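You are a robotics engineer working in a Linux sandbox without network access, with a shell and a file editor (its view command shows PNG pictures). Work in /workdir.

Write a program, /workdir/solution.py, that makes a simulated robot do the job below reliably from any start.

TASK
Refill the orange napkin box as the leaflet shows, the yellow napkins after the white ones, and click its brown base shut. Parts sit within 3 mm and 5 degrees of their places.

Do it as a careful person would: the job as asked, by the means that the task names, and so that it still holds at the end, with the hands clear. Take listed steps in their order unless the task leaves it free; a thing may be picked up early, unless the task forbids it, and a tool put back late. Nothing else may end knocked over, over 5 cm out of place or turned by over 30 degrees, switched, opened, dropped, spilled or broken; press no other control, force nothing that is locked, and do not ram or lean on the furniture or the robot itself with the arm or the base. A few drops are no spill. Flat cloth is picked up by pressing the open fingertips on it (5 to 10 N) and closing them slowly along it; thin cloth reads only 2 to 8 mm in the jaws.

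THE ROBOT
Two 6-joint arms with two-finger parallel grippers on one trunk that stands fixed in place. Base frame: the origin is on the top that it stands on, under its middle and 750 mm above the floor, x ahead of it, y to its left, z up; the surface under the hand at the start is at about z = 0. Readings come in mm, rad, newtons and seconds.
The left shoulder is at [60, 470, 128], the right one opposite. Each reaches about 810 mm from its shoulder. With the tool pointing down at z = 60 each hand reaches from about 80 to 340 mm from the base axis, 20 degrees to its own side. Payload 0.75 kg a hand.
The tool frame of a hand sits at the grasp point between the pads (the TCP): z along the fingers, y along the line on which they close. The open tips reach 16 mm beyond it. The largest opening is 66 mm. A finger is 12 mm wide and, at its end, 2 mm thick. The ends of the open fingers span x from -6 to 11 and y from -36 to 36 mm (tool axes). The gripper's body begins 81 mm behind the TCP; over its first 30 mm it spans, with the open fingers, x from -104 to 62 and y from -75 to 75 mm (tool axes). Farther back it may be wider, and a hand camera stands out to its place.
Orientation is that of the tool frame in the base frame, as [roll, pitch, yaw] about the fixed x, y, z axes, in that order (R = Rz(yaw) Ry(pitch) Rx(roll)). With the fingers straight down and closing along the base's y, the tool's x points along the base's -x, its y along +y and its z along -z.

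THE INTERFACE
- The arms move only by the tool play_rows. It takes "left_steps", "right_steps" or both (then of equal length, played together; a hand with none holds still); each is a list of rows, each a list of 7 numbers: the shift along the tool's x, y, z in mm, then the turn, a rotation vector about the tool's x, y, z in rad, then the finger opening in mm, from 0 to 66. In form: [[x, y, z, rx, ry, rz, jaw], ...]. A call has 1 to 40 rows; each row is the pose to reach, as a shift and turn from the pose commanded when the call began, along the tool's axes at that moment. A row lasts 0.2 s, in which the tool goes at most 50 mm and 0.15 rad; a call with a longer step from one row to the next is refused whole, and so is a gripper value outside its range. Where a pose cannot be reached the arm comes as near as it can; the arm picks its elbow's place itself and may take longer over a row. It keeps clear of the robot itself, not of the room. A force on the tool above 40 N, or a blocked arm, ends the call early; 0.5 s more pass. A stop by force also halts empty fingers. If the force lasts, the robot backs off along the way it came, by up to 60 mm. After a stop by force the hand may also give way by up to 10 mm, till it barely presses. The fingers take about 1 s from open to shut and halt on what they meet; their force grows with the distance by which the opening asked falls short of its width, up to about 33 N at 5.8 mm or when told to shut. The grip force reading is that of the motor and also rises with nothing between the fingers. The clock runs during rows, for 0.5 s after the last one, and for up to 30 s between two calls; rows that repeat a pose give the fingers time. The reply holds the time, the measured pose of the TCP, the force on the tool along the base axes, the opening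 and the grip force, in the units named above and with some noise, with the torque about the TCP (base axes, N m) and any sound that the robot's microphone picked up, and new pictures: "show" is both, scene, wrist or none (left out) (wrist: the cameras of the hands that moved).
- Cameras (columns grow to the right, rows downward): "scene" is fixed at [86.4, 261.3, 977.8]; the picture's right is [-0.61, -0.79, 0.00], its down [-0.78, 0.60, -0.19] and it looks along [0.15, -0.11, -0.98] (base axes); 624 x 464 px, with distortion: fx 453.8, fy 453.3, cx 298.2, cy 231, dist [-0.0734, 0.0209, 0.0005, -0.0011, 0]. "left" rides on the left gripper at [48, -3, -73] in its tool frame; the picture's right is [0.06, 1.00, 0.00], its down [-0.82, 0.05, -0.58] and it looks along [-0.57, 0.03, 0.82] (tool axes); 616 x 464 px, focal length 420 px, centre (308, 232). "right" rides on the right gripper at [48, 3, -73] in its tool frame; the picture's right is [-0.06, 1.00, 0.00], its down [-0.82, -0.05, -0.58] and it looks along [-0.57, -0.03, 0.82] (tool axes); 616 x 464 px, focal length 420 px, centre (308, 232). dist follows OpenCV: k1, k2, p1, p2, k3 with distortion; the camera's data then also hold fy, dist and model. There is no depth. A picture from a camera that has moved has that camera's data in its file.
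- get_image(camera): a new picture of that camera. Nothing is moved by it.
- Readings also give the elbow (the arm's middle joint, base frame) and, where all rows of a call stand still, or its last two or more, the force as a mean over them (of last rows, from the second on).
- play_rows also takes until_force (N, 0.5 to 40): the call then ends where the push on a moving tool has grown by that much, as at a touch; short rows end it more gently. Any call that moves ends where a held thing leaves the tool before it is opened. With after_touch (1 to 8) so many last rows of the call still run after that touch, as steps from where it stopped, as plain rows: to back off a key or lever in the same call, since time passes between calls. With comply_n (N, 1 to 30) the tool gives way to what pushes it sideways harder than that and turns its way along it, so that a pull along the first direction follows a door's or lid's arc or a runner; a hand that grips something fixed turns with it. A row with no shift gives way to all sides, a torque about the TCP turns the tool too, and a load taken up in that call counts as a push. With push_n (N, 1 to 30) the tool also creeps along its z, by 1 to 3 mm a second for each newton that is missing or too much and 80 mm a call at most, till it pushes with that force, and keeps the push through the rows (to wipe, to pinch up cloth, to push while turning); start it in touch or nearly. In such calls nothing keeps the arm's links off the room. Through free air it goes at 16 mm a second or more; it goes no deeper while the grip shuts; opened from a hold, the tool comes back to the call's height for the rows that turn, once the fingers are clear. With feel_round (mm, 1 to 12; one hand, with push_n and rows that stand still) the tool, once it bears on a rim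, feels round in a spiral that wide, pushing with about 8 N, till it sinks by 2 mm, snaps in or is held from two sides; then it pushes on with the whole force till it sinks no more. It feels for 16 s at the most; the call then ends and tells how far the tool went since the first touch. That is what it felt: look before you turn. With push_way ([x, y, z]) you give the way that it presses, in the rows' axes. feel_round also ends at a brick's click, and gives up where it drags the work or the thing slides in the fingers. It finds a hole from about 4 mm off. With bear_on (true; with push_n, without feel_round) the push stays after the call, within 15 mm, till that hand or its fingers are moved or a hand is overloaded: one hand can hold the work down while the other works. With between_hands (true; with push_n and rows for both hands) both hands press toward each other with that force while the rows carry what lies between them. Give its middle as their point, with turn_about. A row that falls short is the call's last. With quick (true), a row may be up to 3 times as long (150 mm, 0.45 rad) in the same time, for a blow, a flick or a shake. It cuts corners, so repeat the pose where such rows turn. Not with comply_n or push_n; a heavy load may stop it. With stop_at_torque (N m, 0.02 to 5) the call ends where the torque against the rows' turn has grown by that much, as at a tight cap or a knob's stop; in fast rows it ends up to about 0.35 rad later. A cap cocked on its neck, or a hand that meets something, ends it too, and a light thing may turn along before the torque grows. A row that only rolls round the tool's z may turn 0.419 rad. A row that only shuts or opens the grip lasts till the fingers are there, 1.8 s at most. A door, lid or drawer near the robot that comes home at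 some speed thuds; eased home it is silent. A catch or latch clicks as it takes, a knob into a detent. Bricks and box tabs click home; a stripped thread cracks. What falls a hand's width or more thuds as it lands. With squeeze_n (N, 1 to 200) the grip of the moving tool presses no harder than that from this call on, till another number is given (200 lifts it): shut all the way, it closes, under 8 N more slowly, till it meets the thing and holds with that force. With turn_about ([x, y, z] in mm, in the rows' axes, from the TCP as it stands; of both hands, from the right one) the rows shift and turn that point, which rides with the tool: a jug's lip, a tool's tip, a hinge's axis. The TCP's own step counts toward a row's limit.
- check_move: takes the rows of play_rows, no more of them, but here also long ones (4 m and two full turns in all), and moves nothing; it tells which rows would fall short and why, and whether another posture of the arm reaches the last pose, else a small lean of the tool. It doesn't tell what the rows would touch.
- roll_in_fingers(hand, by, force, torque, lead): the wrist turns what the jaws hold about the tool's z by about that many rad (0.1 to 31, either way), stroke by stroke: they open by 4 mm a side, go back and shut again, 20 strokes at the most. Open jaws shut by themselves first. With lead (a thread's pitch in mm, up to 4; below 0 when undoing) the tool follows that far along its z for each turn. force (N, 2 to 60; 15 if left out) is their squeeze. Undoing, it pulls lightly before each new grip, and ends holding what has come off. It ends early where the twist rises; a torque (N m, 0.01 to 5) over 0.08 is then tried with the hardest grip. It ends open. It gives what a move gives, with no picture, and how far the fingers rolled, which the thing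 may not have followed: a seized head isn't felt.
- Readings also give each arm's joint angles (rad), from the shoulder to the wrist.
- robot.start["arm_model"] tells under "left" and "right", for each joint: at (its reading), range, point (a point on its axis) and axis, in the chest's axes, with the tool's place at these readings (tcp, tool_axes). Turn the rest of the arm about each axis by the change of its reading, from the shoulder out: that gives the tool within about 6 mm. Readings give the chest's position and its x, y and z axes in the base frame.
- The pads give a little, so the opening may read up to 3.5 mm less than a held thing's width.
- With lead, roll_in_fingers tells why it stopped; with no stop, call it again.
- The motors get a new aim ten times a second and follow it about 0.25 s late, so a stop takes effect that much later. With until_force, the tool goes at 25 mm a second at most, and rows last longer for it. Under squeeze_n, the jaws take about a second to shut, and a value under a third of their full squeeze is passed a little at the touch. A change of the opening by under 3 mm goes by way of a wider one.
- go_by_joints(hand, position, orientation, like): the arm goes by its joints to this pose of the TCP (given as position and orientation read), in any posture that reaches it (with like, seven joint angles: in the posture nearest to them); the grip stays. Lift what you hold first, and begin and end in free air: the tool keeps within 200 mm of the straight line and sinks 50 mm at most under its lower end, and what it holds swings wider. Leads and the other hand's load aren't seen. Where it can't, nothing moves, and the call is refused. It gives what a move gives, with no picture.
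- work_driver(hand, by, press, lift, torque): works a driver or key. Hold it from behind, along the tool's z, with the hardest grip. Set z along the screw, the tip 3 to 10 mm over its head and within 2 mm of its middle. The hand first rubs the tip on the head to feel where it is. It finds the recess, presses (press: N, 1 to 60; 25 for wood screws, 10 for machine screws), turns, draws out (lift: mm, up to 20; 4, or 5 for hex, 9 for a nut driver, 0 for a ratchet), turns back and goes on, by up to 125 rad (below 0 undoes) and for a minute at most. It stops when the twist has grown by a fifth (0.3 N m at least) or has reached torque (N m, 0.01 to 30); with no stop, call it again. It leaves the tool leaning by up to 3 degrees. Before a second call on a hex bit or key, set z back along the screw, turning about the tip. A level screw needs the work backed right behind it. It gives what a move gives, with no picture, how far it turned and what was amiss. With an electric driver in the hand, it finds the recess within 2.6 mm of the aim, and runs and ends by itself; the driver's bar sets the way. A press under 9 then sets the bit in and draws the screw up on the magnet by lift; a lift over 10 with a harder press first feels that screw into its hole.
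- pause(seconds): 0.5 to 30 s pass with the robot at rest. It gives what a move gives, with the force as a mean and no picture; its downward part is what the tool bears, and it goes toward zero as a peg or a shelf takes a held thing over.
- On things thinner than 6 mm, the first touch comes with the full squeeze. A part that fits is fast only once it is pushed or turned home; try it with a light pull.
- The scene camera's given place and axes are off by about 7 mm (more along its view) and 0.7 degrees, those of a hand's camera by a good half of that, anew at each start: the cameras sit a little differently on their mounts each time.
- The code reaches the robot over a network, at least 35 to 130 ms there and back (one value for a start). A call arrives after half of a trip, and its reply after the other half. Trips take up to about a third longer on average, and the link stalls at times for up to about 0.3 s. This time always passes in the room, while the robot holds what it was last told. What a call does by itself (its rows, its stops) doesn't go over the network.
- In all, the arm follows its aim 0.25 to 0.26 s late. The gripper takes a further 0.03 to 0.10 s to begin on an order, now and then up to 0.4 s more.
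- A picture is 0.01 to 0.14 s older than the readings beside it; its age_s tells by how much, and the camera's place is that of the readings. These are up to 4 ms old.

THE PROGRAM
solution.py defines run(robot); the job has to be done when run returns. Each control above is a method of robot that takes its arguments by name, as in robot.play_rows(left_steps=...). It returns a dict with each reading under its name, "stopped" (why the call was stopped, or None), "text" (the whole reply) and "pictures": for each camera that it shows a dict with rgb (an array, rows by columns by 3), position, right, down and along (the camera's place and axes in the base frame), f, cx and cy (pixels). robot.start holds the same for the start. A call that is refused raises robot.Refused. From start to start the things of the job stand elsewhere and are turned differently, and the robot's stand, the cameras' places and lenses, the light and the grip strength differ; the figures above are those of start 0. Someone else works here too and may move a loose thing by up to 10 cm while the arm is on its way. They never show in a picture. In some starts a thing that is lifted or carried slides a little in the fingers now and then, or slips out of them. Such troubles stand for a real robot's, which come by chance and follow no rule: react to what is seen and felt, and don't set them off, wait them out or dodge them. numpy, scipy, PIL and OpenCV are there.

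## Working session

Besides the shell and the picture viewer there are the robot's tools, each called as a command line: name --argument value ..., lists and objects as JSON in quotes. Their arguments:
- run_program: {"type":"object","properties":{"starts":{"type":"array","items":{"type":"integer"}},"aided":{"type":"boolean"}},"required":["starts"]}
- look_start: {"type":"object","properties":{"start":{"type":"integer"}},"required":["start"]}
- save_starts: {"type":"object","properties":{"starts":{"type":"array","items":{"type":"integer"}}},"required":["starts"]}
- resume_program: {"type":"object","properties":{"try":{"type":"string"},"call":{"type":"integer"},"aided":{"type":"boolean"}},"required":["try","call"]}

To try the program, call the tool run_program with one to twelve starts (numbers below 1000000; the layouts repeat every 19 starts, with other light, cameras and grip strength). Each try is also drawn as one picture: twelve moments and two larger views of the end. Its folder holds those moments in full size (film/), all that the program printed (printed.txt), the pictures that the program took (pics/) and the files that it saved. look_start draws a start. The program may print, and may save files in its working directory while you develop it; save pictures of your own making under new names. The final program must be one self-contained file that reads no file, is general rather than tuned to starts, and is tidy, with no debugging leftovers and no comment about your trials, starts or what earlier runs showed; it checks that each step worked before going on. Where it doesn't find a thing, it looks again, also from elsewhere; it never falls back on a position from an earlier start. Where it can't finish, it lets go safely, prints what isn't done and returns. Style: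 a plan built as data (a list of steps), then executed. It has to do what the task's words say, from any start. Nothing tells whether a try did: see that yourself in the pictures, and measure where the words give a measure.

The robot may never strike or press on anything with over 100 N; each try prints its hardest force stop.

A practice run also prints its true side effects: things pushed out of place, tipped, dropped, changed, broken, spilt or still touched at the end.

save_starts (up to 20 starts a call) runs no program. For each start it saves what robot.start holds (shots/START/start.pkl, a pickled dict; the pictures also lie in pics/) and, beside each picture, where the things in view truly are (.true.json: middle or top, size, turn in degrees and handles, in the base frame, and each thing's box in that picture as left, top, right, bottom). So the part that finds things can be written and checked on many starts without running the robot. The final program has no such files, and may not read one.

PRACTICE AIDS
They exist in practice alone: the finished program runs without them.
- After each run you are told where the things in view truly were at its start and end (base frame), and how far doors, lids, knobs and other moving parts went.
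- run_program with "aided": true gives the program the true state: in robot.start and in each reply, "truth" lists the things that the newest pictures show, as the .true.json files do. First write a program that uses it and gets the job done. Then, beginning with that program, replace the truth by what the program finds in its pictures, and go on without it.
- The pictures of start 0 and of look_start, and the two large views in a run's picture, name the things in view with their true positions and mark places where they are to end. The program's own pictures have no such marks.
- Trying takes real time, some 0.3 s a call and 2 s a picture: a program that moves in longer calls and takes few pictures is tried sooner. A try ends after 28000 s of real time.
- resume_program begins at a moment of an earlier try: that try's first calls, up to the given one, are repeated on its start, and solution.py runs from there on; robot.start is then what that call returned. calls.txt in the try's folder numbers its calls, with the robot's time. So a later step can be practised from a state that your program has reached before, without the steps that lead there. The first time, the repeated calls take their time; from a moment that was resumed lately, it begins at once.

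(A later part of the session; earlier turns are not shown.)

```bash
cd /workdir && cat src/45_routes.py src/50_job.py
```

```text
# ---------------------------------------------------------------- postures and routes

NOTHING = np.zeros((0, 3))
STRETCHED = .4      # an elbow bent by less than this makes the arm hard to steer


def looking(target, azimuth, elevation, distance):
    """The tool pose from which its camera sees the target from that direction and distance."""
    ahead, pitch = heading(azimuth), elevation + 35 * DEG
    sight = ahead * np.cos(elevation) - Z * np.sin(elevation)
    R = axes(ahead * np.cos(pitch) - Z * np.sin(pitch), -ahead * np.sin(pitch) - Z * np.cos(pitch))
    return pose(R, target - sight * (distance - 87))


def spacing(points, other):
    return np.linalg.norm(points[:, None] - other, axis=2).min(initial=np.inf)


class Room:
    """What stands about the arms. `board` is the refill board's frame: at its pedestal, x toward the rack."""

    def __init__(self, board):
        self.board = board

    def crowding(self, points, other):
        """By how many mm these points come too near the trunk, the leaflet, the rack or the other arm."""
        x, y, z = points.T
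        off_rack = np.maximum(np.abs(place(inv(self.board), points) - RACK_MIDDLE) - RACK_HALF, 0)
        return max(0, 105 - np.hypot(x, y).min(), (x - self.board[0, 3] - 80 - .5 * z).max(),
                   25 - np.linalg.norm(off_rack[2:], axis=1).min(), 75 - spacing(points, other))

    def rate(self, arm, poses, other=NOTHING):
        """A cost for passing through the poses, low where the arm is at ease and has room; and its first posture."""
        cost = 0
        first = q = arm.chain.posture(poses[0])
        for T in poses:
            before, (q, miss) = q, arm.chain.solve(T, q)
            limit = np.minimum(q - arm.chain.low, arm.chain.high - q).min()
            cost = max(cost, miss + 12 * max(0, .5 - q[4]) + 8 * max(0, .4 - limit) + 2 * max(0, .9 - q[2])
                       + 15 * max(0, STRETCHED - q[2]) + self.crowding(arm.body(q), other) / 6
                       + np.abs(q - before).max())
        return cost, first

    def go(self, arm, options, needed=NOTHING):
        """Travel to the easiest of these (pose, penalty), clear of the room that the other arm has or will need."""
        other = np.vstack([arm.partner.body(arm.partner.q), needed])
        rated = [(*self.rate(arm, [T], other), T, penalty) for T, penalty in options]
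        cost, q, T, _ = min(rated, key=lambda r: r[0] + r[3] + .3 * np.abs(r[1] - arm.q).max())
        dbg('go', arm.hand, cost, (q / DEG).round())  #D
        if cost > 15:
            raise Trouble(f'the {arm.hand} arm cannot get there')
        self.travel(arm, T, q, 150)

    def travel(self, arm, T, q, height, load=()):
        """Go to pose T in a posture near q, with hand and load above that height on the way."""
        def stations(q, backs):
            """Postures above that one, and drawn back toward the shoulder, with the cost of each detour."""
            at, lowest = arm.chain.tool(q)[0], arm.body(q, load)[:, 2].min()
            homeward = unit((arm.chain.point[0] - at[:3, 3]) * [1, 1, 0])
            for extra, back in product((0, 40, 90), backs):
                k, miss = arm.chain.solve(shift(*homeward * back + max(0, height + extra - lowest) * Z) @ at, q)
                yield k, (extra + back) / 8 + 10 * miss + 300 * max(0, STRETCHED - k[2])

        other, goal, routes = arm.partner.body(arm.partner.q), arm.chain.solve(T, q)[0], []
        for (first, before), (last, after) in product(stations(arm.q, [0]), stations(goal, [0, 80])):
            for lean in (0, .25, .5):
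                via = (first + last) / 2 - lean * np.eye(6)[1]
                postures = np.vstack([np.linspace(first, via, 8), np.linspace(via, last, 8)])
                bodies = [arm.body(k, load) for k in postures]
                faults = sum(max(0, height - 8 - b[:, 2].min()) + self.crowding(b, other) for b in bodies)
                cost = 3 * faults + before + after + 30 * lean
                routes.append((cost, first, [via, last] if lean else [last], bodies))
        _, first, stops, bodies = min(routes, key=lambda route: route[0])
        if spacing(np.vstack(bodies), other) < min(35, spacing(arm.body(arm.q, load), other) - 10):
            raise Trouble(f'the {arm.hand} arm cannot get past the other one')
        if np.abs(first - arm.q).max() > .01:
            arm.follow(np.linspace(arm.q, first, 4)[1:])
        for stop in stops:
            arm.swing(stop)
        arm.settle(T)


# ---------------------------------------------------------------- the job

# The room that the right hand needs for its touches and that the left one may be in, in the box's frame.
TOUCH_SPACE = np.array([[x, y, z] for x in (-190, -90, 0) for y in (-110, 0, 110) for z in (100, 200, 300)])


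class Job:
    """What is known of the scene, and the skills that all the steps share."""

    def __init__(self, robot):
        self.robot = robot
        self.left, self.right = Arm(robot, 'left'), Arm(robot, 'right')
        self.left.partner, self.right.partner = self.right, self.left
        self.room = self.box = None
        self.grip = None        # the left tool in the carried part's frame, as planned
        self.held = None        # the carried part in the left tool's frame, as seen
        self.way_back = None    # how to put the carried part down where it was
        self.setbacks = 0       # in the current step; each one changes the side from which the box is watched

    def holding(self):
        return self.left.jaw == 0 and self.left.width > 1

    # ------------------------------------------------------------ looking

    def look_at(self, arm, target, elevation=55 * DEG):
        """Bring the open hand to where its camera has a point in view."""
        azimuth = np.arctan2(*(target - arm.chain.point[0])[1::-1])
        self.room.go(arm, [(looking(target, azimuth + a * DEG, elevation - e * DEG, 300), abs(a) / 100 + e / 25)
                           for e in (0, 15) for a in (0, 30, -30)])
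        if arm.jaw not in (0, 66):
            arm.grip(66)

    def park(self, arm):
        """Move a hand out of the other's way and out of the scene camera's view of the work."""
        side = np.sign(arm.chain.point[0, 1])
        self.room.go(arm, [(looking(np.array([380, 430 * side, 60]), 0, 55 * DEG, 330), 0)])

    def from_above(self, shape, z, picture=None):
        """The pose of a level thing as the scene camera has it, roughly."""
        picture = picture or self.robot.get_image(camera='scene')['pictures']['scene']
        return levelled(hunt(View(picture), shape, np.array([280, 50, z]), (200, 360), [99, 99, 3, .01, .01, .2]).T)

    def sight(self, arm, shape, T, yaw_doubt=1.0):
        """Find a level thing near pose T with a hand's camera, and correct that arm's joint offsets by it."""
        view = arm.view()
        fit = find_near(view, shape, T)
        if shape is BOX and fit.share < .65:
            covered = find_near(view, COVERED_BOX, T)
            dbg('covered', covered.share, covered.count, d6(gap(covered.T, T)))  #D
            if covered.merit > max(fit.merit + .1, .5):
                return levelled(squared_to(covered.T, yaw_of(T)))
        dbg('sight', arm.hand, fit.share, fit.count, d6(gap(fit.T, T)))  #D
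        if fit.merit < .42:
            return None
        seen = squared_to(fit.T, yaw_of(T))
        if shape is LIFTER:
            return seen
        moved = np.linalg.norm(gap(seen, T)[:3]) > 45 or abs(gap(seen, T)[5]) > 10 * DEG
        return levelled(arm.learn_turn(seen, levelled(T), [.3 * DEG, .3 * DEG, 1.0 if moved else yaw_doubt]))

    def search(self, arm, shape, T, name, yaw_doubt=1.0):
        """Look for a thing where it should be, then where the scene camera suggests, then round about."""
        for aside in ((0, 0), None, (-70, 70), (70, 70), (70, -70), (-70, -70)):
            if aside is None:
                self.park(self.right)
                self.park(self.left)
            spot = self.from_above(shape, T[2, 3]) if aside is None else shift(*aside) @ T
            self.look_at(arm, spot[:3, 3] + 20 * Z)
            found = self.sight(arm, shape, spot, yaw_doubt if aside == (0, 0) else 1.0)
            if found is not None:
                return found
        raise Trouble(f'the {name} is not to be seen')

    def survey(self):
        """Find the box and the base, on whose pedestal the refill board's frame is set."""
        picture = None if self.setbacks else self.robot.start['pictures']['scene']
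        box, base = self.from_above(BOX, 0, picture), squared_to(self.from_above(BASE, PEDESTAL, picture), np.pi / 2)
        self.room = Room(shift(z=-base[2, 3]) @ base)
        for arm in (self.left, self.right):
            arm.rest()
        self.box = self.search(self.right, BOX, box, 'orange box', .8 * DEG)
        base = squared_to(self.search(self.left, BASE, base, 'brown base', .8 * DEG), np.pi / 2)
        self.room.board = shift(z=-PEDESTAL) @ base
        dbg('offsets', self.left.chain.offsets / DEG, self.right.chain.offsets / DEG)  #D

    def posts(self, box):
        """Poses for the right hand, across the box from the left one, and how much worse each is."""
        liked = (0, 20, -20)[self.setbacks % 3]
        return [(looking(place(box, RIM * Z), yaw_of(box) + np.pi + aside * DEG, elevation * DEG, distance),
                 penalty + ((aside - liked) / 28) ** 2)
                for elevation, distance, penalty in ((36, 280, 1), (48, 280, 0), (36, 330, 1.6))
                for aside in range(-60, 61, 20)]

    def post(self, needed=NOTHING):
        """Post the right hand at the box, and make sure that the box still stands there."""
        self.room.go(self.right, self.posts(self.box), needed)
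        if self.right.jaw < 66:
            self.right.grip(66)
        box = self.sight(self.right, BOX, self.box)
        if box is None or np.linalg.norm(gap(box, self.box)[:3] * [1, 1, 0]) > 35 or abs(gap(box, self.box)[5]) > .2:
            raise Trouble('the box is no longer where it was')
        self.box = box

    def watch(self, part):
        """The carried part's pose in the box's frame, as the right camera sees the two."""
        view = self.right.view()
        guess = self.left.tool @ self.held
        hand = hand_blocks(part.width), guess @ self.grip
        box = locate(view, BOX, around(self.box, yaws=(-3, 0, 3)), 50, [15, 15, .2, .003, .003, .1],
                     [(part.shape.solids, guess), hand], tries=2)
        hiding, doubt = near_walls(view, box.T) + [hand], [15, 15, 15, .1, .1, .1]
        fit = locate(view, part.shape, around(guess, (-12, 0, 12), (-4, 0, 4), (-2, 2)), 70, doubt, hiding)
        # Down in the box too little shows to tell the depth, so there the arm's reading gives the height.
        seen, sunk = inv(box.T) @ fit.T, (inv(box.T) @ guess)[2, 3] < RIM - 8
        kept = locate(view, part.shape, [guess], 24, [1.2, 1.2, .1 if sunk else 1.2, .01, .01, .03], hiding)
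        if kept.merit > fit.merit - .06 or not part.possible(seen) or (sunk and fit.T[2, 3] < guess[2, 3] + 6):
            fit = kept
        if fit.share < .45:
            slid = [hand[1] @ TIPS @ spin(Y, a * DEG) @ inv(TIPS) @ inv(self.grip) for a in range(-24, 25, 6)]
            other = locate(view, part.shape, [T for S in slid for T in around(S, (-12, 0, 12))], 70, doubt, hiding, 6)
            fit = other if other.merit > fit.merit and part.possible(inv(box.T) @ other.T) else fit
        dbg('  watch', box.share, box.count, d6(gap(box.T, self.box)), '|', fit.share, fit.count, d6(gap(fit.T, guess)))  #D
        if box.share < .4 or fit.share < .35 or not self.holding():
            raise Trouble(f'lost sight of the {part.name} or the box')
        self.box, self.held = box.T, inv(self.left.tool) @ fit.T
        return inv(self.box) @ fit.T

    def measure(self, part):
        """The pose, in the box's frame, of a part that lies in or on the box; None if it is not there."""
        view = self.right.view()
        home = shift(z=part.floor)
        doubt = [1, 1, 1, .01, .01, .1]
        box = locate(view, BOX, around(self.box, yaws=(-3, 0, 3)), 50, [15, 15, 2, .01, .01, .1],
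                     [(part.shape.solids, self.box @ home)]).T
        box = refine(view, BOX_OUTLINE, box, doubt, [(part.shape.solids, box @ home)], reaches=(3, 2, 2)).T
        walls = near_walls(view, box)
        fit = locate(view, part.shape, [box @ home], 12, part.play, walls)
        if fit.share < .8:
            free = locate(view, part.shape, [box @ T for T in part.askew], 44, [9, 9, 9, .1, .1, .1], walls)
            flat = refine(view, part.shape, free.T, part.play, walls, squared_to(box @ home, yaw_of(free.T)), (3, 2, 2))
            fit = max(fit, flat, key=lambda f: f.merit * part.possible(inv(box) @ f.T))
            if free.merit > fit.merit + .1 and part.possible(inv(box) @ free.T) and not part.flat(inv(box) @ free.T):
                fit = free
        box = refine(view, BOX_OUTLINE, box, doubt, [(part.shape.solids, fit.T)], reaches=(4, 3, 2, 2))
        dbg('MEASURE', box.share, fit.share, fit.count, d6(gap(inv(box.T) @ fit.T, home)), 'box moved', d6(gap(box.T, self.box)))  #D
        dbg_truth('wad', 'lifter', 'brown')  #D
        if box.share < .4:
            raise Trouble('the box is no longer where it was')
        self.box = box.T
        seen = squared_to(inv(box.T) @ fit.T, 0)
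        return seen if fit.share > .55 and part.possible(seen) else None

    # ------------------------------------------------------------ carrying a part into the box

    def choose(self, part, grips, sources=()):
        """The easiest grip and side of the box. Gives the part's pose at the pick and the postures at both ends."""
        plans = []
        sides = [(box, min(8, *(self.room.rate(self.right, [T])[0] + worse for T, worse in self.posts(box)[:7]))
                  + (3 if turned and part.below else 0))
                 for turned, box in enumerate(quarters(self.box)) if box[1, 0] < .4]
        for grip, penalty in grips:
            picks = [(*self.room.rate(self.left, part.way_out(T @ grip)), T) for T in sources]
            for box, side_cost in sides:
                cost, last = self.room.rate(self.left, [box @ T @ grip for T in part.way_in])
                cost += penalty + side_cost
                plans += [(cost + more + .4 * np.abs(last - first).max(), grip, box, source, first, last)
                          for more, first, source in picks or [(0, self.left.q, None)]]
        cost, self.grip, self.box, source, first, last = min(plans, key=lambda plan: plan[0])
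        dbg('choose', cost, (first / DEG).round(), (last / DEG).round(), 'side', yaw_of(self.box) / DEG)  #D
        if cost > 25:
            raise Trouble(f'the left arm cannot bring the {part.name} to the box')
        return source, first, last

    def peek(self, part, source, q):
        """A close look at a part, with the hand turned as it will grip."""
        self.room.travel(self.left, part.way_out(source @ self.grip)[0], q, part.clear)
        return self.left.view()

    def pinch(self, part, approach, lift):
        """Shut the fingers on a part and lift it."""
        self.left.grip(0)
        dbg('width', self.left.width)  #D
        if abs(self.left.width - part.width) > 4.5:
            self.left.grip(part.gape)
            self.left.move(approach)
            raise Trouble(f'the fingers missed the {part.name}')
        part.touched = True
        self.held, self.way_back = inv(self.grip), (part, self.left.q, self.left.tool, approach, lift)
        self.left.move(*lift)

    def tool_for(self, goal):
        """The left tool's pose that puts the carried part at that pose in the box's frame."""
        return self.box @ goal @ inv(self.held)

    def steer(self, part, goal, within):
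        """Move the carried part in free air till it is seen at that pose in the box's frame."""
        for _ in range(5):
            self.left.settle(self.tool_for(goal))
            miss = gap(self.watch(part), goal)
            dbg('steer miss', d6(miss))  #D
            if np.linalg.norm(miss * [.7, 1, .4, 40, 40, 40]) < within:
                return
        if np.linalg.norm(miss[:2]) > 2.5 * within:
            raise Trouble(f'the {part.name} does not come to rest over the box')

    def lower(self, part, mouth, rest, within):
        """Lower the part into the box; where it arrives off its place, lift it and aim again."""
        self.steer(part, mouth, 1.8)
        for attempt in range(6):
            self.left.move(self.tool_for(rest), free=False, pace=.5)
            held, seen = self.held, self.watch(part)
            miss = gap(seen, rest)
            dbg('rest miss', d6(miss))  #D
            if miss[2] > 8:
                self.held = held
                self.left.move(self.tool_for(mouth), free=False)
                self.steer(part, mouth, 1.5)
            elif np.linalg.norm(miss[:2] / within) < 1 + .25 * attempt or attempt == 5:
                return seen
            else:
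                self.left.move(self.tool_for(shift(z=10) @ rest), free=False, pace=.5)
        raise Trouble(f'the {part.name} does not go down into the box')

    def load(self, part):
        """Bring a part to its place in the box, from wherever an earlier attempt has left it."""
        left = self.left
        if not self.holding() and part.touched:
            self.post()
            if self.measure(part) is not None:
                return part.straighten(self)
        if self.holding():
            source, first, last = self.choose(part, [(self.grip, 0)])
        else:
            if left.jaw < 66:
                left.grip(66)
            source, first, last = self.choose(part, part.grips, part.find(self))
        self.post(np.vstack([left.body(last, place(inv(self.grip), part.corners)), left.body(first)]))
        if source is not None:
            part.pick(self, source, first)
        self.room.travel(left, self.tool_for(part.way_in[0]), last, part.clear, place(self.held, part.corners))
        self.watch(part)
        part.insert(self)
        part.straighten(self)

    # ------------------------------------------------------------ the right hand's touches

    def touch(self, start, act):
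        """Bring the shut right fingertips over a point of the box, do something there, and go back to watch."""
        right, post = self.right, self.right.tool
        if self.room.crowding(self.left.body(self.left.q), place(self.box, TOUCH_SPACE)):
            self.park(self.left)

        def tips(point):
            return pose(post[:3, :3], place(self.box, point)) @ inv(TIPS)
        above = tips(np.r_[start[:2], RIM + 60])
        right.move(above, jaw=5)
        right.settle(tips(start), 2)
        act(right, tips)
        right.move(pose(post[:3, :3], np.r_[right.tool[:2, 3], above[2, 3]]), free=False)
        right.settle(post, jaw=66)

    def dab(self, at, by, depth):
        """Drag what lies at a point along by that much, under a light touch."""
        def act(right, tips):
            give = right.chain.tool(right.q)[1][:3] @ right.wind_up()
            lean = shift(*give * depth / -give[2])
            right.move(tips(at), lean @ tips(at), free=False)
            dbg('  dab', by, lean[:3, 3], right.reply['right_contact_force'])  #D
            right.move(lean @ tips(at + by), tips(at + by), tips(at + by + 12 * Z), free=False, pace=.6)
        self.touch(at + 10 * Z, act)

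    def shove(self, side, start, end, height):
        """Push inward from one side of the box, between two distances from its middle."""
        def act(right, tips):
            right.move(tips(side * start + height * Z), pace=.5)
            right.move(tips(side * end + height * Z), free=False, pace=.3)
            right.move(tips(side * (end + 8) + (height + 8) * Z), free=False)
        self.touch(side * start + (height + 23) * Z, act)

    def click(self, base):
        """Press the base's middle, harder each time, till it snaps."""
        def act(right, tips):
            right.move(tips((RIM + 1) * Z), free=False, pace=.5)
            for force in (16, 23, 30):
                right.press(force)
                dbg('  press', force, right.reply['right_contact_force'], d6(gap(right.tool, tips((RIM + 3.5) * Z))))  #D
                if 'snap' in right.heard and force > 20:
                    break
        if self.setbacks:
            self.post()
            base.straighten(self)
        self.touch((RIM + 16) * Z, act)
        seen = self.measure(base)
        if seen is None or not base.home(self, seen, 0) or ('snap' not in self.right.heard and seen[2, 3] > RIM + .7):
            raise Trouble('the base did not snap in')

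    # ------------------------------------------------------------ setbacks, and the end

    def rise(self):
        """Lift both hands out of the work; an empty one first draws back along its fingers."""
        for arm in (self.right, self.left):
            arm.rest()
            T = arm.tool
            if T[2, 3] < 150:
                T = T @ shift(z=-25) if arm is self.left and arm.jaw else T
                arm.move(T, shift(z=min(80, 165 - T[2, 3])) @ T, free=False)

    def recover(self):
        """Clear the hands and find the box anew."""
        self.rise()
        if self.box is not None:
            self.park(self.left)
            self.box = squared_to(self.search(self.right, BOX, levelled(self.box), 'orange box'), yaw_of(self.box))

    def let_go(self):
        """Put a part that is still in the hand back where it came from."""
        self.rise()
        if self.way_back and self.holding():
            part, q, grasp, approach, lift = self.way_back
            self.room.travel(self.left, lift[-1], q, part.clear, place(self.held, part.corners))
            self.left.move(*lift[-2::-1], grasp, free=False)
            self.left.grip(part.gape)
            self.left.move(approach)
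            self.rise()

    def withdraw(self):
        self.park(self.left)
        self.park(self.right)
```

```bash
cd /workdir && cat src/60_parts.py src/70_plan.py; cat dev/lc.py dev/mb2.py dev/state.py dev/build.py
```

```text
# ---------------------------------------------------------------- the parts

def pinches(at, leans, penalty):
    """Grips from the side on a flat part's edge: the tool in the part's frame, and how much worse each is."""
    return [(shift(*at) @ spin(Z, lean * DEG) @ pose(axes(X, side * Y)) @ inv(TIPS), penalty * abs(lean) / 20)
            for lean in leans for side in (1, -1)]


class Part:
    """A square part whose underside is to lie at height `floor` in the box.

    `way_in` are its poses in the box's frame from hovering to letting go, `way_out` gives the tool's poses
    from the close look to the grasp. `width` is the jaws' reading on it, `gape` their opening beside it,
    `clear` the height at which it travels, and `knob` where it can be shoved: how far out and how high.
    Each kind of part knows how to `find` it (its possible poses), `pick` it up and `insert` it.
    """
    play = [5, 5, .4, .01, .01, .1]     # how far it may be off when it lies flat
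    slack = 1.7                         # how far off the middle it is left alone
    below = None                        # a part that it drags along, and that was laid in from the same side

    def __init__(self, name, shape, floor, half, thick):
        self.name, self.shape, self.floor, self.half, self.thick = name, shape, floor, half, thick
        self.touched = False
        self.arrears = None     # what the nudges so far have left undone
        self.corners = list(product((-half, 0, half), (-half, 0, half), (0, thick)))
        self.askew = [shift(z=RIM)] + [T @ shift(INSIDE - 6, 0, floor) @ spin(Y, a * DEG) @ shift(x=-half)
                                       for T in quarters(np.eye(4)) for a in (8, 16, 24, 32)]

    def possible(self, seen):
        """Whether the part can be there without sticking in the box's walls or in what lies below it."""
        sunk = np.array([p for p in place(seen, self.corners) if p[2] < RIM - 8]).reshape(-1, 3)
        return (np.abs(sunk[:, :2]) < INSIDE + 4).all() and (sunk[:, 2] > self.floor + self.corners[0][2] - 5).all()

    def flat(self, seen):
        return tilt_of(seen) < 3 * DEG and seen[2, 3] < self.floor + 3

    def offsets(self, job, seen):
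        """How far off the box's middle this part lies, and any part that moves with it."""
        return seen[None, :3, 3] * [1, 1, 0]

    def home(self, job, seen, attempt):
        """Whether the part lies in its place, or as near to it as the part below allows."""
        if not self.flat(seen):
            return False
        offsets = self.offsets(job, seen)
        return (np.linalg.norm(offsets, axis=1).max() < self.slack + .15 * attempt
                or np.linalg.norm(offsets.mean(0)) < .6)

    def nudge(self, job, seen, side, attempt):
        """Bring the part toward the middle, or shove it off the rim on that side."""
        edge, (reach, height) = place(seen, side * self.half), self.knob
        if self.flat(seen):
            off = self.offsets(job, seen).mean(0)
            self.arrears = np.zeros(3) if self.arrears is None else np.clip(self.arrears + .6 * off, -4, 4)
            self.centre(job, seen, off, self.arrears @ unit(off), attempt)
        elif edge[2] < RIM - 4:
            job.dab(place(seen, side * 12 + self.thick * Z), -2 * side, 4 + attempt)
        else:
            face = place(seen, side * reach + height * Z)
            job.shove(side, side @ face + 14, side @ (face - edge) + INSIDE + 1 - attempt, max(face[2], RIM + 4))

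    def straighten(self, job):
        """Nudge the part till it lies flat in the middle of the box."""
        for attempt in range(6):
            seen = job.measure(self)
            if seen is None:
                raise Trouble(f'the {self.name} is not in the box')
            if self.home(job, seen, attempt):
                return
            if attempt < 5:
                self.nudge(job, seen, max((X, -X, Y, -Y), key=lambda side: side @ place(seen, -40 * Z)), attempt)
        raise Trouble(f'the {self.name} does not lie flat in the middle of the box')


class Wad(Part):
    """Pinched by its top edge in the rack, stood aslant at the box's far wall and let down on the lower finger."""
    width, gape, clear, knob = 12.7, 36, 130, (WAD_HALF, 5)
    grips = pinches((19 - WAD_HALF, 0, WAD_THICK / 2), (0, 20, -20), .6)

    def __init__(self, tone, layer, below=None):
        # At the box the top face shows, and from aside a flank; in the rack the whole outline does.
        shape = Shape(tone).block(WAD_HALF - .3, 0, WAD_THICK, top=.7, kind=CREASE)
        for side, x in product((Y, -Y), np.linspace(-49, 49, 26)):
            shape.add(side * (WAD_HALF - 1) + [x, 0, .7], X, side, -Z, .7)
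        super().__init__(tone + ' wad', shape, FLOOR + layer * WAD_THICK, WAD_HALF, WAD_THICK)
        self.outline = Shape('pale' if tone == 'white' else tone).block(WAD_HALF, 0, WAD_THICK, .7, .7, .7)
        self.below, self.offset, self.stagger = below, None, None
        slope, from_wall = ((40, 13), (31, 9), (23, 6))[layer]
        self.rest, self.last = shift(z=1.5) @ self.leaning(50, 13), self.leaning(slope, from_wall)
        self.way_in = [shift(z=RIM + 25 - self.floor) @ self.rest, self.rest]

    def leaning(self, slope, from_wall):
        return shift(INSIDE - from_wall, -.35, self.floor) @ spin(Y, slope * DEG) @ shift(x=-WAD_HALF)

    def way_out(self, grasp):
        return [grasp @ shift(55, 0, -108), grasp]

    def find(self, job):
        board = job.room.board
        for aside in (0, -60, 60):
            job.look_at(job.left, place(board, RACK_MIDDLE + [aside, 0, 60]), 65 * DEG)
            slots = [board @ shift(RACK_MIDDLE[0] + x) @ STANDING for x in range(-96, 97, 12)]
            fit = locate(job.left.view(), self.outline, slots, 40, [20, 20, 6, .02, .02, .1], [(RACK, board)], 6)
            dbg('rack', fit.share, fit.count, place(inv(board), place(fit.T, Z * 7)))  #D
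            if fit.share > .35:
                slot = level(*place(fit.T, WAD_THICK / 2 * Z)[:2], 0, yaw_of(board))
                return [T @ STANDING for T in quarters(slot)[::2]]
        raise Trouble(f'no {self.name} stands in the rack')

    def pick(self, job, source, q):
        fit = locate(job.peek(self, source, q), self.outline, around(source, (-8, 0, 8), (-4, 0, 4)), 45,
                     [15, 15, 6, .01, .01, .1], [(RACK, job.room.board)])
        dbg('wad', fit.share, fit.count, d6(gap(fit.T, source)))  #D
        if fit.share < .35:
            raise Trouble(f'the {self.name} is no longer where it was')
        grasp = fit.T @ job.grip
        job.left.settle(shift(z=31) @ grasp, 3, jaw=self.gape)
        job.left.move(grasp)
        job.pinch(self, shift(z=31) @ grasp, [shift(z=120) @ grasp])

    def insert(self, job):
        seen = job.lower(self, shift(z=RIM + 3 - self.floor) @ self.rest, self.rest, [2, .7])
        # The finger stays steeper than the wad, so drawing it out does not drag the wad onto the rim.
        left, back, edge = job.left, -(job.box @ self.rest)[:3, 0], -WAD_HALF * X
        down = place(self.last, edge) - place(seen, edge) + seen[:3, 2] * (40 - self.width) / 2
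        T = shift(*job.box[:3, :3] @ (down * [1, 0, 1])) @ left.tool
        left.grip(40)
        left.move(T, pace=.4, free=False)
        left.move(shift(*back * 32) @ T, pace=.5, free=False)
        left.move(shift(*back * 75) @ T)

    def offsets(self, job, seen):
        """Wads land by the near wall. The second drags the first along, so the first is centred together with it."""
        R = job.box[:3, :3]
        self.offset = R @ seen[:3, 3] * [1, 1, 0]
        if self.floor == FLOOR:
            return self.offset[None] @ R + 2 * X
        if self.stagger is None:
            self.stagger = self.below.offset - self.offset if self.below else np.zeros(3)
        return np.array([self.offset, self.offset + self.stagger]) @ R

    def centre(self, job, seen, off, farther, attempt):
        job.dab(place(seen, self.thick * Z), -off - unit(off) * (1 + farther), 3.5 + .5 * attempt)


class Lifter(Part):
    """Pinched by its ring and set down level."""
    width, gape, clear, knob = 44, 64, 85, (RING, 8)
    grips = [(shift(z=6.5) @ spin(Z, yaw * DEG) @ spin(Y, -lean * DEG) @ pose(axes(-Z, -X)) @ inv(TIPS),
              abs(yaw) / 50 + abs(lean - 25) / 12) for lean in (25, 12, 38, 50) for yaw in (0, 22, -22)]

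    def __init__(self):
        super().__init__('lifter plate', LIFTER, FLOOR + 3 * WAD_THICK, 52, 2)
        self.way_in = [shift(z=RIM + 25), shift(-.8, 0, self.floor + 1)]

    def way_out(self, grasp):
        return [grasp @ shift(24, 0, -64), grasp]

    def find(self, job):
        return quarters(job.search(job.left, LIFTER, job.room.board @ shift(135, 0, BOARD), self.name))

    def pick(self, job, source, q):
        fit = locate(job.peek(self, source, q), LIFTER, around(source, (-5, 0, 5), (-3, 0, 3)), 50,
                     [15, 15, 6, .05, .05, .1])
        dbg('lifter', fit.share, fit.count, d6(gap(fit.T, source)))  #D
        if fit.share < .4:
            raise Trouble(f'the {self.name} is no longer where it was')
        grasp, board = fit.T @ job.grip, job.room.board
        job.left.settle(shift(z=22) @ grasp, 2.5)
        job.left.move(grasp)
        away = board[:3, 0] * max(0, 145 - place(inv(board), fit.T[:3, 3])[0])      # from under the base
        job.pinch(self, shift(z=22) @ grasp, [shift(*step) @ grasp for step in (8 * Z, away + 8 * Z, away + 70 * Z)])

    def insert(self, job):
        job.lower(self, shift(z=RIM + 7), self.way_in[1], [1.3, 1.3])
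        left = job.left
        left.grip(self.gape)
        T, homeward = left.tool, unit((left.chain.point[0] - left.tool[:3, 3]) * [1, 1, 0])
        left.move(shift(z=30) @ T, pace=.6)
        left.move(shift(*homeward * 80 + 65 * Z) @ T)

    def centre(self, job, seen, off, farther, attempt):
        """Push the ring from within: a dab would drag the wads along."""
        job.shove(unit(off), np.linalg.norm(off), -12 - farther, self.floor + 9.5)


class Base(Part):
    """Pinched by an edge, hooked into the box's far corner aslant, let down on the rim and shoved home."""
    width, gape, clear = 11, 66, 90
    slope, depth = 20 * DEG, 13
    grips = pinches((depth - FLANGE, 0, -2.2), (0, 20, -20), 1)
    play = [5, 5, 5, .1, .1, .1]

    def __init__(self):
        super().__init__('brown base', BASE, RIM, FLANGE, 3.5)
        self.way_in = [self.hooked(-4, -3, 30, 4), self.hooked(0, 0, -4, 0), self.hooked(-45, 0, -21, 0)]
        self.corners = [[x, y, -SKIRT_DEPTH] for x, y in product((-SKIRT, 0, SKIRT), repeat=2)]
        self.askew = [shift(z=RIM + 8)] + [T @ shift(z=RIM + 4.5) @ spin(Y, a * DEG)
                                           for T in quarters(np.eye(4)) for a in (4.5, 9)]

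    def hooked(self, x, y, z, roll):
        """The base aslant, with its skirt's far left corner that far from the box's inner corner at the rim."""
        return (shift(INSIDE + x, INSIDE + y, RIM + z) @ spin(X, -roll * DEG) @ spin(Y, self.slope)
                @ shift(-SKIRT, -SKIRT, SKIRT_DEPTH))

    def tipped(self, T, steeper=0.0):
        """From its pose on the pedestal, the base's pose once the lower finger has tipped it up."""
        return (T @ shift(self.depth - 2 - FLANGE, 0, -SKIRT_DEPTH - 3) @ spin(Y, self.slope + steeper)
                @ shift(FLANGE - self.depth, 0, 35.2))

    def way_out(self, grasp):
        return [shift(z=45) @ grasp @ shift(55, 0, -50), grasp]

    def find(self, job):
        lying = job.search(job.left, BASE, job.room.board @ shift(z=PEDESTAL), self.name)
        return [self.tipped(T) for T in quarters(lying)]

    def pick(self, job, source, q):
        left, lying = job.left, source @ inv(self.tipped(np.eye(4)))
        fit = locate(job.peek(self, source, q), BASE, around(lying, (-8, 0, 8), (-4, 0, 4), (-2, 2)), 70,
                     [20, 20, 10, .05, .05, .1])
        dbg('base', fit.share, fit.count, d6(gap(fit.T, lying)))  #D
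        if fit.share < .45:
            raise Trouble(f'the {self.name} is no longer where it was')
        lying = levelled(left.learn_turn(fit.T, lying, [.3 * DEG, .3 * DEG, 1]))
        # The finger goes under the skirt lower and steeper than it grips, which keeps the hand's rail off the board.
        grasp, under = self.tipped(lying) @ job.grip, shift(z=-3) @ self.tipped(lying, 5 * DEG) @ job.grip
        approach = shift(*lying[:3, 0] * -28) @ under
        left.settle(approach, 2.5)
        left.move(under, grasp)
        job.pinch(self, approach, [shift(z=70) @ grasp])

    def insert(self, job):
        left = job.left
        job.steer(self, self.hooked(-5, -3, 8, 4), 1.8)
        for goal in ((-5, -3, -4, 4), (-5, 1.5, -4, 4), (-5, 0, -4, 0), (-.5, 0, -4, 0)):
            left.move(job.tool_for(self.hooked(*goal)), free=False)
            job.watch(self)
        # The skirt catches on the lower finger: draw both back till the finger can sink beside the box.
        left.grip(56)
        T, back = left.tool, -job.box[:3, 0]
        left.move(shift(*back * 19) @ T, pace=.4, free=False)
        # Steeper about that finger, the hand's rail passes over the pedestal.
        finger = shift(*(T @ TIPS)[:3, 3] - 28 * Z)
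        T = finger @ spin(job.box[:3, 1], 6 * DEG) @ inv(finger) @ T
        left.move(shift(*back * 19 - 17 * Z) @ T, pace=.4, jaw=62, free=False)
        left.move(shift(*back * 45 - 17 * Z) @ T, pace=.4, free=False)
        left.move(shift(*back * 60 + 60 * Z) @ T)

    def home(self, job, seen, attempt):
        return np.abs(seen[:2, 3]).max() < 2 and seen[2, 3] < RIM + 3 and tilt_of(seen) < 2 * DEG

    def nudge(self, job, seen, side, attempt):
        """Shove the base from the side where it overhangs, so that its skirt drops into the box."""
        job.shove(side, FLANGE + 14 + max(0, side @ seen[:3, 3]), FLANGE + 5.5 - attempt, RIM + 1)


# ---------------------------------------------------------------- the plan

ATTEMPTS = 4


def make_plan():
    """The steps in the leaflet's order: what each is to achieve, the skill that does it, and on which part."""
    first, base = Wad('white', 0), Base()
    return [
        ('find the orange box and the refill board', Job.survey),
        ('lay the first white wad in the box', Job.load, first),
        ('lay the second white wad in the box', Job.load, Wad('white', 1, below=first)),
        ('lay the yellow wad in the box', Job.load, Wad('yellow', 2)),
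        ('lay the lifter plate on the wads', Job.load, Lifter()),
        ('set the brown base on the box', Job.load, base),
        ('click the base shut', Job.click, base),
        ('move the hands clear', Job.withdraw),
    ]


def attempt(job, goal, skill, *parts):
    """Carry out one step, starting afresh from what is seen after each setback."""
    for setbacks in range(ATTEMPTS):
        job.setbacks = setbacks
        try:
            if setbacks:
                job.recover()
            dbg('STEP', goal)  #D
            skill(job, *parts)
            return True
        except (Trouble, job.robot.Refused) as trouble:
            dbg('TROUBLE', trouble)  #D
            print(f'{goal}: {trouble}')
    return False


def run(robot):
    job, plan = Job(robot), make_plan()
    for done, step in enumerate(plan):
        if not attempt(job, *step):
            try:
                job.let_go()
            except (Trouble, robot.Refused) as trouble:
                print(f'could not clear the hands: {trouble}')
            print('Not done:', '; '.join(step[0] for step in plan[done:]))
            return
    print('The box is refilled and its base is shut.')
exec(open('/workdir/dev/lib.py').read())
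import collections
np.set_printoptions(precision=2,suppress=True,linewidth=200)
def calls(test,*runs):
    for q in runs or ('02','03'):
        for f in sorted(glob.glob('/workdir/runs/'+q+'*/loc.pkl')):
            for r in pickle.load(open(f,'rb')):
                if test(r): yield r
def lview(r,gain=1):
    d=r['view']; rgb=d['rgb'] if gain==1 else np.clip(d['rgb']*gain,0,255).astype(np.uint8)
    v=View(dict(rgb=rgb,right=X,down=Y,along=Z,position=np.zeros(3),f=d['f'][0],fy=d['f'][1],cx=d['centre'][0],cy=d['centre'][1],dist=d['dist']),d['grey'])
    v.pose=r['cam']; v.mask=np.unpackbits(d['mask'])[:v.height*v.width].reshape(v.height,v.width)>0; return v
def lshape(r):
    if r['shape'] is None: return globals()[r['name']]
    s=Shape(r['name']); s.rows,s.solids=r['shape']; return s
def redo(r,gain=1): return locate(lview(r,gain),lshape(r),*r['args'])
__name__='x'
exec(open('/workdir/dev/mb.py').read())
import collections,copy
D=list(data('024','026','027','028'))
cnt=collections.Counter(); E=[]
for r in D:
    k=r['run'],r['name'][0]; cnt[k]+=1
    if cnt[k]<=6: E.append(r)
def report(name,f,kinds='wyl'):
    A=collections.defaultdict(list); F=[]; first=set()
    for r in E:
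        if r['name'][0] not in kinds: continue
        s=f(r); A[r['run'],r['name'][0]].append(s[:2,3]-r['true'])
        if r['floor']<5 and r['run'] not in first: first.add(r['run']); F.append(s[0,3])
    out=name+' '
    for c in kinds:
        M=np.array([np.mean(v,0) for k,v in A.items() if k[1]==c]); out+=f'| {c} mean {M.mean(0)} sd {M.std(0)} max {np.abs(M[:,0]).max():.1f} '
    print(out,'| first %.2f sd %.2f'%(np.mean(F),np.std(F)),[round(np.mean(A[k,'w'],0)[0],1) for k in('024_start48','028_start409','028_start414')],flush=True)
    return A
def remeasure(r,v,boxshape=BOX,bd=[15,15,2,.01,.01,.1],play=None):
    p=part_of(r); T=r['box']@r['seen']; home=shift(z=p.floor)
    box=refine(v,boxshape,r['box'],bd,[(p.shape.solids,T)],reaches=(3,2,2,2)).T
    fit=refine(v,p.shape,T,play or p.play,near_walls(v,box),squared_to(box@home,yaw_of(T)),(3,2,2,2))
    return inv(box)@fit.T
def gview(r,g,sigma=.7):
    v=mview(r); [v.tone(t) for t in TONES]
    raw=r['pic']['rgb'].astype(np.float32)
    v.rgb=cv2.GaussianBlur(128*(raw/128)**g,(0,0),sigma); return v
# state.py RUN CALL extra.py : replay a run offline up to that call, embed the job's state and build with extra.py
import sys,glob,pickle,zlib,base64,os,types
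sys.path.insert(0,'/workdir/dev')
from build import build
run,N,extra=sys.argv[1],int(sys.argv[2]),sys.argv[3]
d=glob.glob('/workdir/runs/'+run+'*')[0]; f=f'{d}/state_{N}.pkl'
if not os.path.exists(f):
    start,log=pickle.load(open(d+'/log.pkl','rb'))
    class Stop(BaseException): pass
    class Replay:
        class Refused(Exception): pass
        def __init__(s): s.start=start; s.i=0
        def __getattr__(s,name):
            def g(**k):
                if s.i>=N: raise Stop
                if log[s.i][0]!=name: raise s.Refused('replayed')
                s.i+=1; return log[s.i-1][2]
            return g
    g={'__name__':'sol'}; exec(compile(open(d+'/solution.py').read(),'sol','exec'),g); g['_DBG']['on']=False
    try: g['_run'](Replay())
    except Stop:
        tb=sys.exc_info()[2]; job=None
        while tb:
            job=job or tb.tb_frame.f_locals.get('job'); tb=tb.tb_next
    memo={}
    def flat(o):
        if type(o).__name__ in g and hasattr(o,'__dict__'):
            if id(o) not in memo:
                memo[id(o)]={'__cls':type(o).__name__}
                memo[id(o)].update({k:flat(v) for k,v in o.__dict__.items() if k not in('robot','reply')})
            return memo[id(o)]
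        return o
    pickle.dump(flat(job),open(f,'wb'))
blob=base64.b64encode(zlib.compress(open(f,'rb').read())).decode()
open('/tmp/extra.py','w').write(f'''
def restore(robot):
    import zlib, base64
    memo = {{}}
    def make(d):
        if isinstance(d, dict) and '__cls' in d:
            if id(d) not in memo:
                o = memo[id(d)] = object.__new__(globals()[d['__cls']])
                o.__dict__.update({{k: make(v) for k, v in d.items() if k != '__cls'}}); o.robot = robot; o.reply = robot.start
            return memo[id(d)]
        return d
    return make(_pk.loads(zlib.decompress(base64.b64decode({blob!r}))))
'''+open(extra).read())
open('/workdir/solution.py','w').write(build(False,'/tmp/extra.py'))
import sys,glob,re
def build(final=False,extra=None):
    parts=[open(f).read() for f in sorted(glob.glob('/workdir/src/*.py'))]
    s=''.join(parts)
    if final: return ''.join(l for l in s.splitlines(True) if not l.rstrip().endswith('#D'))
    s=parts[0]+open('/workdir/dev/dbg.py').read()+''.join(parts[1:])
    if extra: s+='\n'+open(extra).read()
    s+='''
_run=run
def run(robot):
    spy=Spy(robot)
    try: _run(spy)
    except Exception as e:
        import traceback; print('CRASH', repr(e), [(f.name, f.lineno) for f in traceback.extract_tb(e.__traceback__)][1:])
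    finally: spy.dump()
''' if 'def run(' in s else ''
    return s
if __name__=='__main__':
    a=sys.argv[1:] 
    open('/workdir/solution.py','w').write(build(a==['final'],a[0] if a and a[0]!='final' else None))
```

```bash
cd /workdir && cp -r src src_bak_029 && cat dev/mb.py dev/lib.py dev/dbg.py dev/grab2.py; ls dev runs | head -120; df -h . | tail -1
```

```text
exec(open('/workdir/dev/lib.py').read())
np.set_printoptions(precision=2,suppress=True,linewidth=200)
def data(*runs):
    for q in runs:
        for f in sorted(glob.glob('/workdir/runs/'+q+'*/meas.pkl')):
            for r in pickle.load(open(f,'rb')):
                if r['seen'] is None or not r['truth']: continue
                b=[t for t in r['truth'] if t['name']=='orange napkin box']
                key={'white wad':'white napkin','yellow wad':'yellow napkin','lifter plate':'lifter','brown base':'brown'}[r['name']]
                if key=='brown' or not b: continue
                b=b[0]; zz=r['floor']+(7 if 'wad' in r['name'] else 6.5)
                ts=[t for t in r['truth'] if key in t['name'] and 'centre' in t and abs(t['centre'][2]-zz)<2 and np.hypot(*np.subtract(t['centre'],b['centre'])[:2])<10]
                if not ts: continue
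                r['true']=(np.r_[np.subtract(ts[0]['centre'],b['centre'])[:2],0]@r['box'][:3,:3])[:2]
                yield r
def mview(r):
    v=View(r['pic'],r['grey']); v.pose=r['cam']; v.mask=r['mask']; return v
PARTS={}
def part_of(r):
    k=r['name'],r['floor']
    if k not in PARTS: PARTS[k]=Lifter() if 'lifter' in k[0] else Wad(k[0].split()[0],int(round((k[1]-FLOOR)/14)))
    return PARTS[k]
def swell(view,shape,T,doubt,others,prior,kinds=(0,1)):
    kind,points,uv,normal=visible_edges(view,shape,T,others)
    offset,score=nearest_edges(view,shape.tone,kind,uv,normal,3); clear=np.clip((score-.15)/.35,0,1)
    return kind,points,uv,normal,offset,clear
if __name__=='__main__':
    import collections; A=collections.defaultdict(list)
    for r in data('024','026','027','028'):
        if 'wad' not in r['name']: continue
        v=mview(r); p=part_of(r); T=r['box']@r['seen']
        kind,points,uv,normal,offset,clear=swell(v,p.shape,T,None,near_walls(v,r['box']),None)
        L=place(inv(T),points); side=(np.abs(L[:,1])>51)&(clear>.3)
        sw=(np.median(offset[side&(L[:,1]>0)])+np.median(offset[side&(L[:,1]<0)]))/2
        kind,points,uv,normal,offset,clear=swell(v,BOX,r['box'],None,[(p.shape.solids,T)],None)
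        e=place(inv(r['box']),v.eye)
        A[r['run'],r['name'][0]].append([*(r['seen'][:2,3]-r['true']),sw,r['seen'][2,3]-r['floor'],np.median(offset[(kind==0)&(clear>.3)]),(clear[kind==3]>.3).mean(),np.degrees(np.arctan2(e[2]-60,np.hypot(*e[:2]))),np.degrees(np.arctan2(e[1],e[0])),r['seen'][0,3]])
    for k,v in A.items():
        if k[1]=='w': print(k[0],len(v),np.mean(v,0)[:-1],'first x %.1f'%v[0][-1])
    for c in 'wy':
        M=np.array([np.mean(v,0) for k,v in A.items() if k[1]==c]); print(c,np.corrcoef(M.T)[0],M.mean(0),M.std(0))
import sys; sys.path.insert(0,'/workdir/dev')
from build import build
exec(compile(build(),'sol','exec')); _DBG['on']=False
import pickle,json,glob
from PIL import Image
def rect(v,T,z,x0,x1,y0,y1,k=10,plane='xy'):
    a,b=np.meshgrid(np.arange(x0,x1,1/k),np.arange(y1,y0,-1/k))
    P=np.stack([a,b,a*0+z],-1) if plane=='xy' else np.stack([a*0+z,a,b],-1) if plane=='yz' else np.stack([a,a*0+z,b],-1)
    uv=v.project(place(T,P)).astype(np.float32)
    im=cv2.remap(v.raw,uv[...,0],uv[...,1],cv2.INTER_CUBIC); im=(255*np.clip(im/np.percentile(im,99),0,1)**.8).astype(np.uint8)
    for x in range(int(np.ceil(x0/5))*5,int(x1),5):
        for y in range(int(np.ceil(y0/5))*5,int(y1),5): cv2.circle(im,(int((x-x0)*k),int((y1-y)*k)),1,(0,255,255),-1)
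    for x in range(int(np.ceil(x0/10))*10,int(x1),10): cv2.putText(im,str(x),(int((x-x0)*k),12),0,.4,(0,255,0))
    for y in range(int(np.ceil(y0/10))*10,int(y1),10): cv2.putText(im,str(y),(0,int((y1-y)*k)),0,.4,(0,255,0))
    return im
def tpose(t,z): return level(*t['centre'][:2],z,t['yaw']*DEG)
def grid(ims,cols,out='v/a.png',size=None):
    h=max(i.shape[0] for i in ims); w=max(i.shape[1] for i in ims); G=np.zeros((h*((len(ims)+cols-1)//cols),w*cols,3),np.uint8)
    for k,i in enumerate(ims): G[k//cols*h:k//cols*h+i.shape[0],k%cols*w:k%cols*w+i.shape[1]]=i
    im=Image.fromarray(G)
    if size: im.thumbnail((size,size),Image.LANCZOS)
    im.save(out)
import pickle as _pk, os as _os
from PIL import Image as _Im
np.set_printoptions(precision=1, suppress=True, linewidth=200)
_DBG = {'n': 0, 'log': [], 'on': True, 'last': None, 'truth': {}, 'out': []}
def dbg_draw(view, fits, scale=2):
    im = cv2.resize(view.raw, None, fx=scale, fy=scale, interpolation=cv2.INTER_CUBIC).copy()
    for f in fits:
        if hasattr(f, 'dots'):
            for u, c in zip(*f.dots):
                cv2.circle(im, tuple(((u + .5) * scale - .5).round().astype(int).tolist()), 1, (0, 255, 0) if c > .3 else (255, 0, 255), -1)
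    return im
def dbg_fit(view, shape, fit):
    if not _DBG['on']: return
    view.fits = getattr(view, 'fits', []) + [fit]
    if not hasattr(view, 'name'):
        _DBG['n'] += 1; view.name = 'fit_%03d_c%03d.jpg' % (_DBG['n'], len(_DBG['log']))
    _Im.fromarray(dbg_draw(view, view.fits)).save(view.name, quality=88)
def dbg(*a):
    _DBG['out'].append(' '.join(['[%d]' % len(_DBG['log'])] + [str(np.round(x, 2) if isinstance(x, (float, np.floating)) else x) for x in a]))
def d6(d): return '%s %s' % (np.round(d[:3], 1), np.round(d[3:] / DEG, 1))
def dbg_truth(*names):
    T = _DBG['last'] or []
    box = [t for t in T if t['name'] == 'orange napkin box'] or _DBG.get('box')
    if not box: return
    _DBG['box'] = box; b = box[0]
    for t in T:
        if any(n in t['name'] for n in names) and 'centre' in t:
            d = np.subtract(t['centre'], b['centre'])
            if np.hypot(*d[:2]) < 150: dbg('   truth', t['name'], 'rel', d + [0, 0, 30], 'yaw', (t['yaw'] - b['yaw'] + 45) % 90 - 45, 'tilt', t['tilt'], 'box', b['centre'], b['yaw'])
class Spy:
    def __init__(s, robot):
        s._r = robot; s.start = robot.start; s.Refused = robot.Refused; _DBG['last'] = robot.start.get('truth')
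    def __getattr__(s, name):
        f = getattr(s._r, name)
        def g(**k):
            r = f(**k); _DBG['log'].append((name, k, r))
            if r.get('truth'): _DBG['last'] = r['truth']
            extra = [l for l in r['text'].split('\n') if not l.startswith(('left_', 'right_', 'chest', 'time_s', 'left joints', 'right joints', 'stops so far', 'taken', 'truth', 'pictures'))]
            if extra and name != 'check_move': dbg('   TEXT', extra)
            return r
        return g
    def dump(s): open('dbg.txt', 'w').write('\n'.join(_DBG['out']) + '\n'); _pk.dump((s.start, _DBG['log']), open('log.pkl', 'wb'))
# grab2.py RUNS : replay runs offline and keep every locate() call (pictures by index into log.pkl)
import sys,glob,pickle,os,re,collections,numpy as np
from multiprocessing import Pool
def one(d):
    f=d+'/loc.pkl'
    if os.path.exists(f) or not os.path.exists(d+'/log.pkl'): return
    start,log=pickle.load(open(d+'/log.pkl','rb'))
    refused=collections.Counter(int(m) for m in re.findall(r'^\[(\d+)\]\s+refused',open(d+'/dbg.txt').read(),re.M))
    class Stop(BaseException): pass
    class Replay:
        class Refused(Exception): pass
        def __init__(s): s.start=start; s.i=0
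        def __getattr__(s,name):
            def g(**k):
                if refused[s.i]: refused[s.i]-=1; raise s.Refused('replayed')
                if s.i>=len(log) or log[s.i][0]!=name: raise Stop
                s.i+=1; return log[s.i-1][2]
            return g
    g={'__name__':'sol'}; exec(compile(open(d+'/solution.py').read(),'sol','exec'),g); g['_DBG']['on']=False; g['print']=lambda *a:None
    out=[]; R=Replay(); old=g['locate']
    def locate(view,shape,guesses,pixels,doubt,others=(),tries=4):
        fit=old(view,shape,guesses,pixels,doubt,others,tries); fr=sys._getframe(1); who=[]
        while fr and len(who)<3: who.append(fr.f_code.co_name); fr=fr.f_back
        name=[k for k in('BOX','COVERED_BOX','LIFTER','BASE') if g[k] is shape]
        if not hasattr(view,'rec'): view.rec=dict(rgb=view.raw,f=view.f,centre=view.centre,dist=view.dist,grey=view.grey,mask=np.packbits(view.mask))
        out.append(dict(run=d.split('/')[-1],call=R.i,who=who,name=name[0] if name else shape.tone,shape=None if name else (shape.rows,shape.solids),view=view.rec,cam=view.pose,
                        args=(guesses,pixels,doubt,others,tries),T=fit.T,share=fit.share,count=fit.count,truth=log[R.i-1][2].get('truth') if R.i else start.get('truth')))
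        return fit
    g['locate']=locate
    try: g['_run'](R)
    except Stop: pass
    pickle.dump(out,open(f,'wb')); print(d.split('/')[-1],len(out),R.i,len(log),end=' | ',flush=True)
if __name__=='__main__':
    os.chdir('/tmp')
    with Pool(2,maxtasksperchild=1) as p: p.map(one,[d for q in sys.argv[1:] for d in sorted(glob.glob('/workdir/runs/'+q+'*'))],1)
dev:
an1.py
an10.py
an11.py
an12.py
an2.py
an3.py
an4.py
an5.py
an6.py
an7.py
an8.py
an9.py
bp.py
build.py
chk.py
dabs.py
dbg.py
drift.py
dry.py
ev.py
fake.py
fing.py
first.py
foot.py
fr.py
fs.py
grab.py
grab2.py
jl.py
kin.py
land.py
layouts.pkl
lc.py
lib.py
ls.py
mb.py
mb2.py
moved.py
moves.py
off.py
old_job.py
pg.py
plan19.py
rec.py
rl.py
sheet.py
show.py
sl.sh
state.py
sub.py
sum.sh
t1.py
t2.py
t3.py
tab.py
trace.py
vis.py
x1.py
x2.py
x3.py
xh.py

runs:
002_start1
003_start0
004_start0
004_start1
004_start7
005_start0
006_start0
007_start0
008_start0
009_start0
010_start0
011_start0
012_start0
013_start1
013_start2
014_start10
014_start3
014_start4
014_start5
014_start6
014_start7
014_start8
014_start9
015_start3
015_start6
015_start8
015_start9
016_start0
016_start11
016_start3
016_start4
016_start8
016_start9
017_start12
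017_start13
017_start14
017_start15
017_start5
017_start7
018_start16
018_start17
018_start18
018_start20
018_start33
018_start34
020_start21
020_start22
020_start24
020_start27
020_start29
020_start33
021_start200
021_start201
021_start202
021_start203
021_start204
/dev/vda        252G   14G   68G  17% /
```

```bash
cd /workdir && cat runs/029_start430/printed.txt | cut -c1-220 | tail -30; grep -n "STEP\|TROUBLE" runs/029_start430/dbg.txt | cut -c1-200; sed -n '120,140p' runs/029_start430/calls.txt | cut -c1-200
```

```text
lay the lifter plate on the wads: the left arm was stopped: stopped (left hand): the held thing left the tool; the commanded pose is now the measured one
lay the lifter plate on the wads: the left arm cannot get there
lay the lifter plate on the wads: the left arm cannot get there
lay the lifter plate on the wads: the left arm cannot get there
Not done: lay the lifter plate on the wads; set the brown base on the box; click the base shut; move the hands clear
3:[0] STEP find the orange box and the refill board
15:[9] STEP lay the first white wad in the box
46:[35] STEP lay the second white wad in the box
91:[73] STEP lay the yellow wad in the box
138:[110] STEP lay the lifter plate on the wads
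158:[127] TROUBLE the left arm was stopped: stopped (left hand): the held thing left the tool; the commanded pose is now the measured one
169:[135] STEP lay the lifter plate on the wads
190:[148] TROUBLE the left arm cannot get there
200:[155] STEP lay the lifter plate on the wads
220:[167] TROUBLE the left arm cannot get there
230:[174] STEP lay the lifter plate on the wads
249:[186] TROUBLE the left arm cannot get there
120 222.9 s get_image
121 225.9 s play_rows
122 228.1 s play_rows
123 230.1 s play_rows
124 232.1 s play_rows
125 235.1 s play_rows
126 237.5 s play_rows
127 239.7 s go_by_joints
128 240.5 s go_by_joints
129 241.3 s go_by_joints
130 244.0 s play_rows
131 246.3 s go_by_joints
132 248.6 s play_rows
133 250.9 s go_by_joints
134 253.2 s play_rows
135 253.3 s get_image
136 256.1 s go_by_joints
137 258.4 s play_rows
138 258.5 s get_image
139 258.8 s get_image
140 261.0 s play_rows
```

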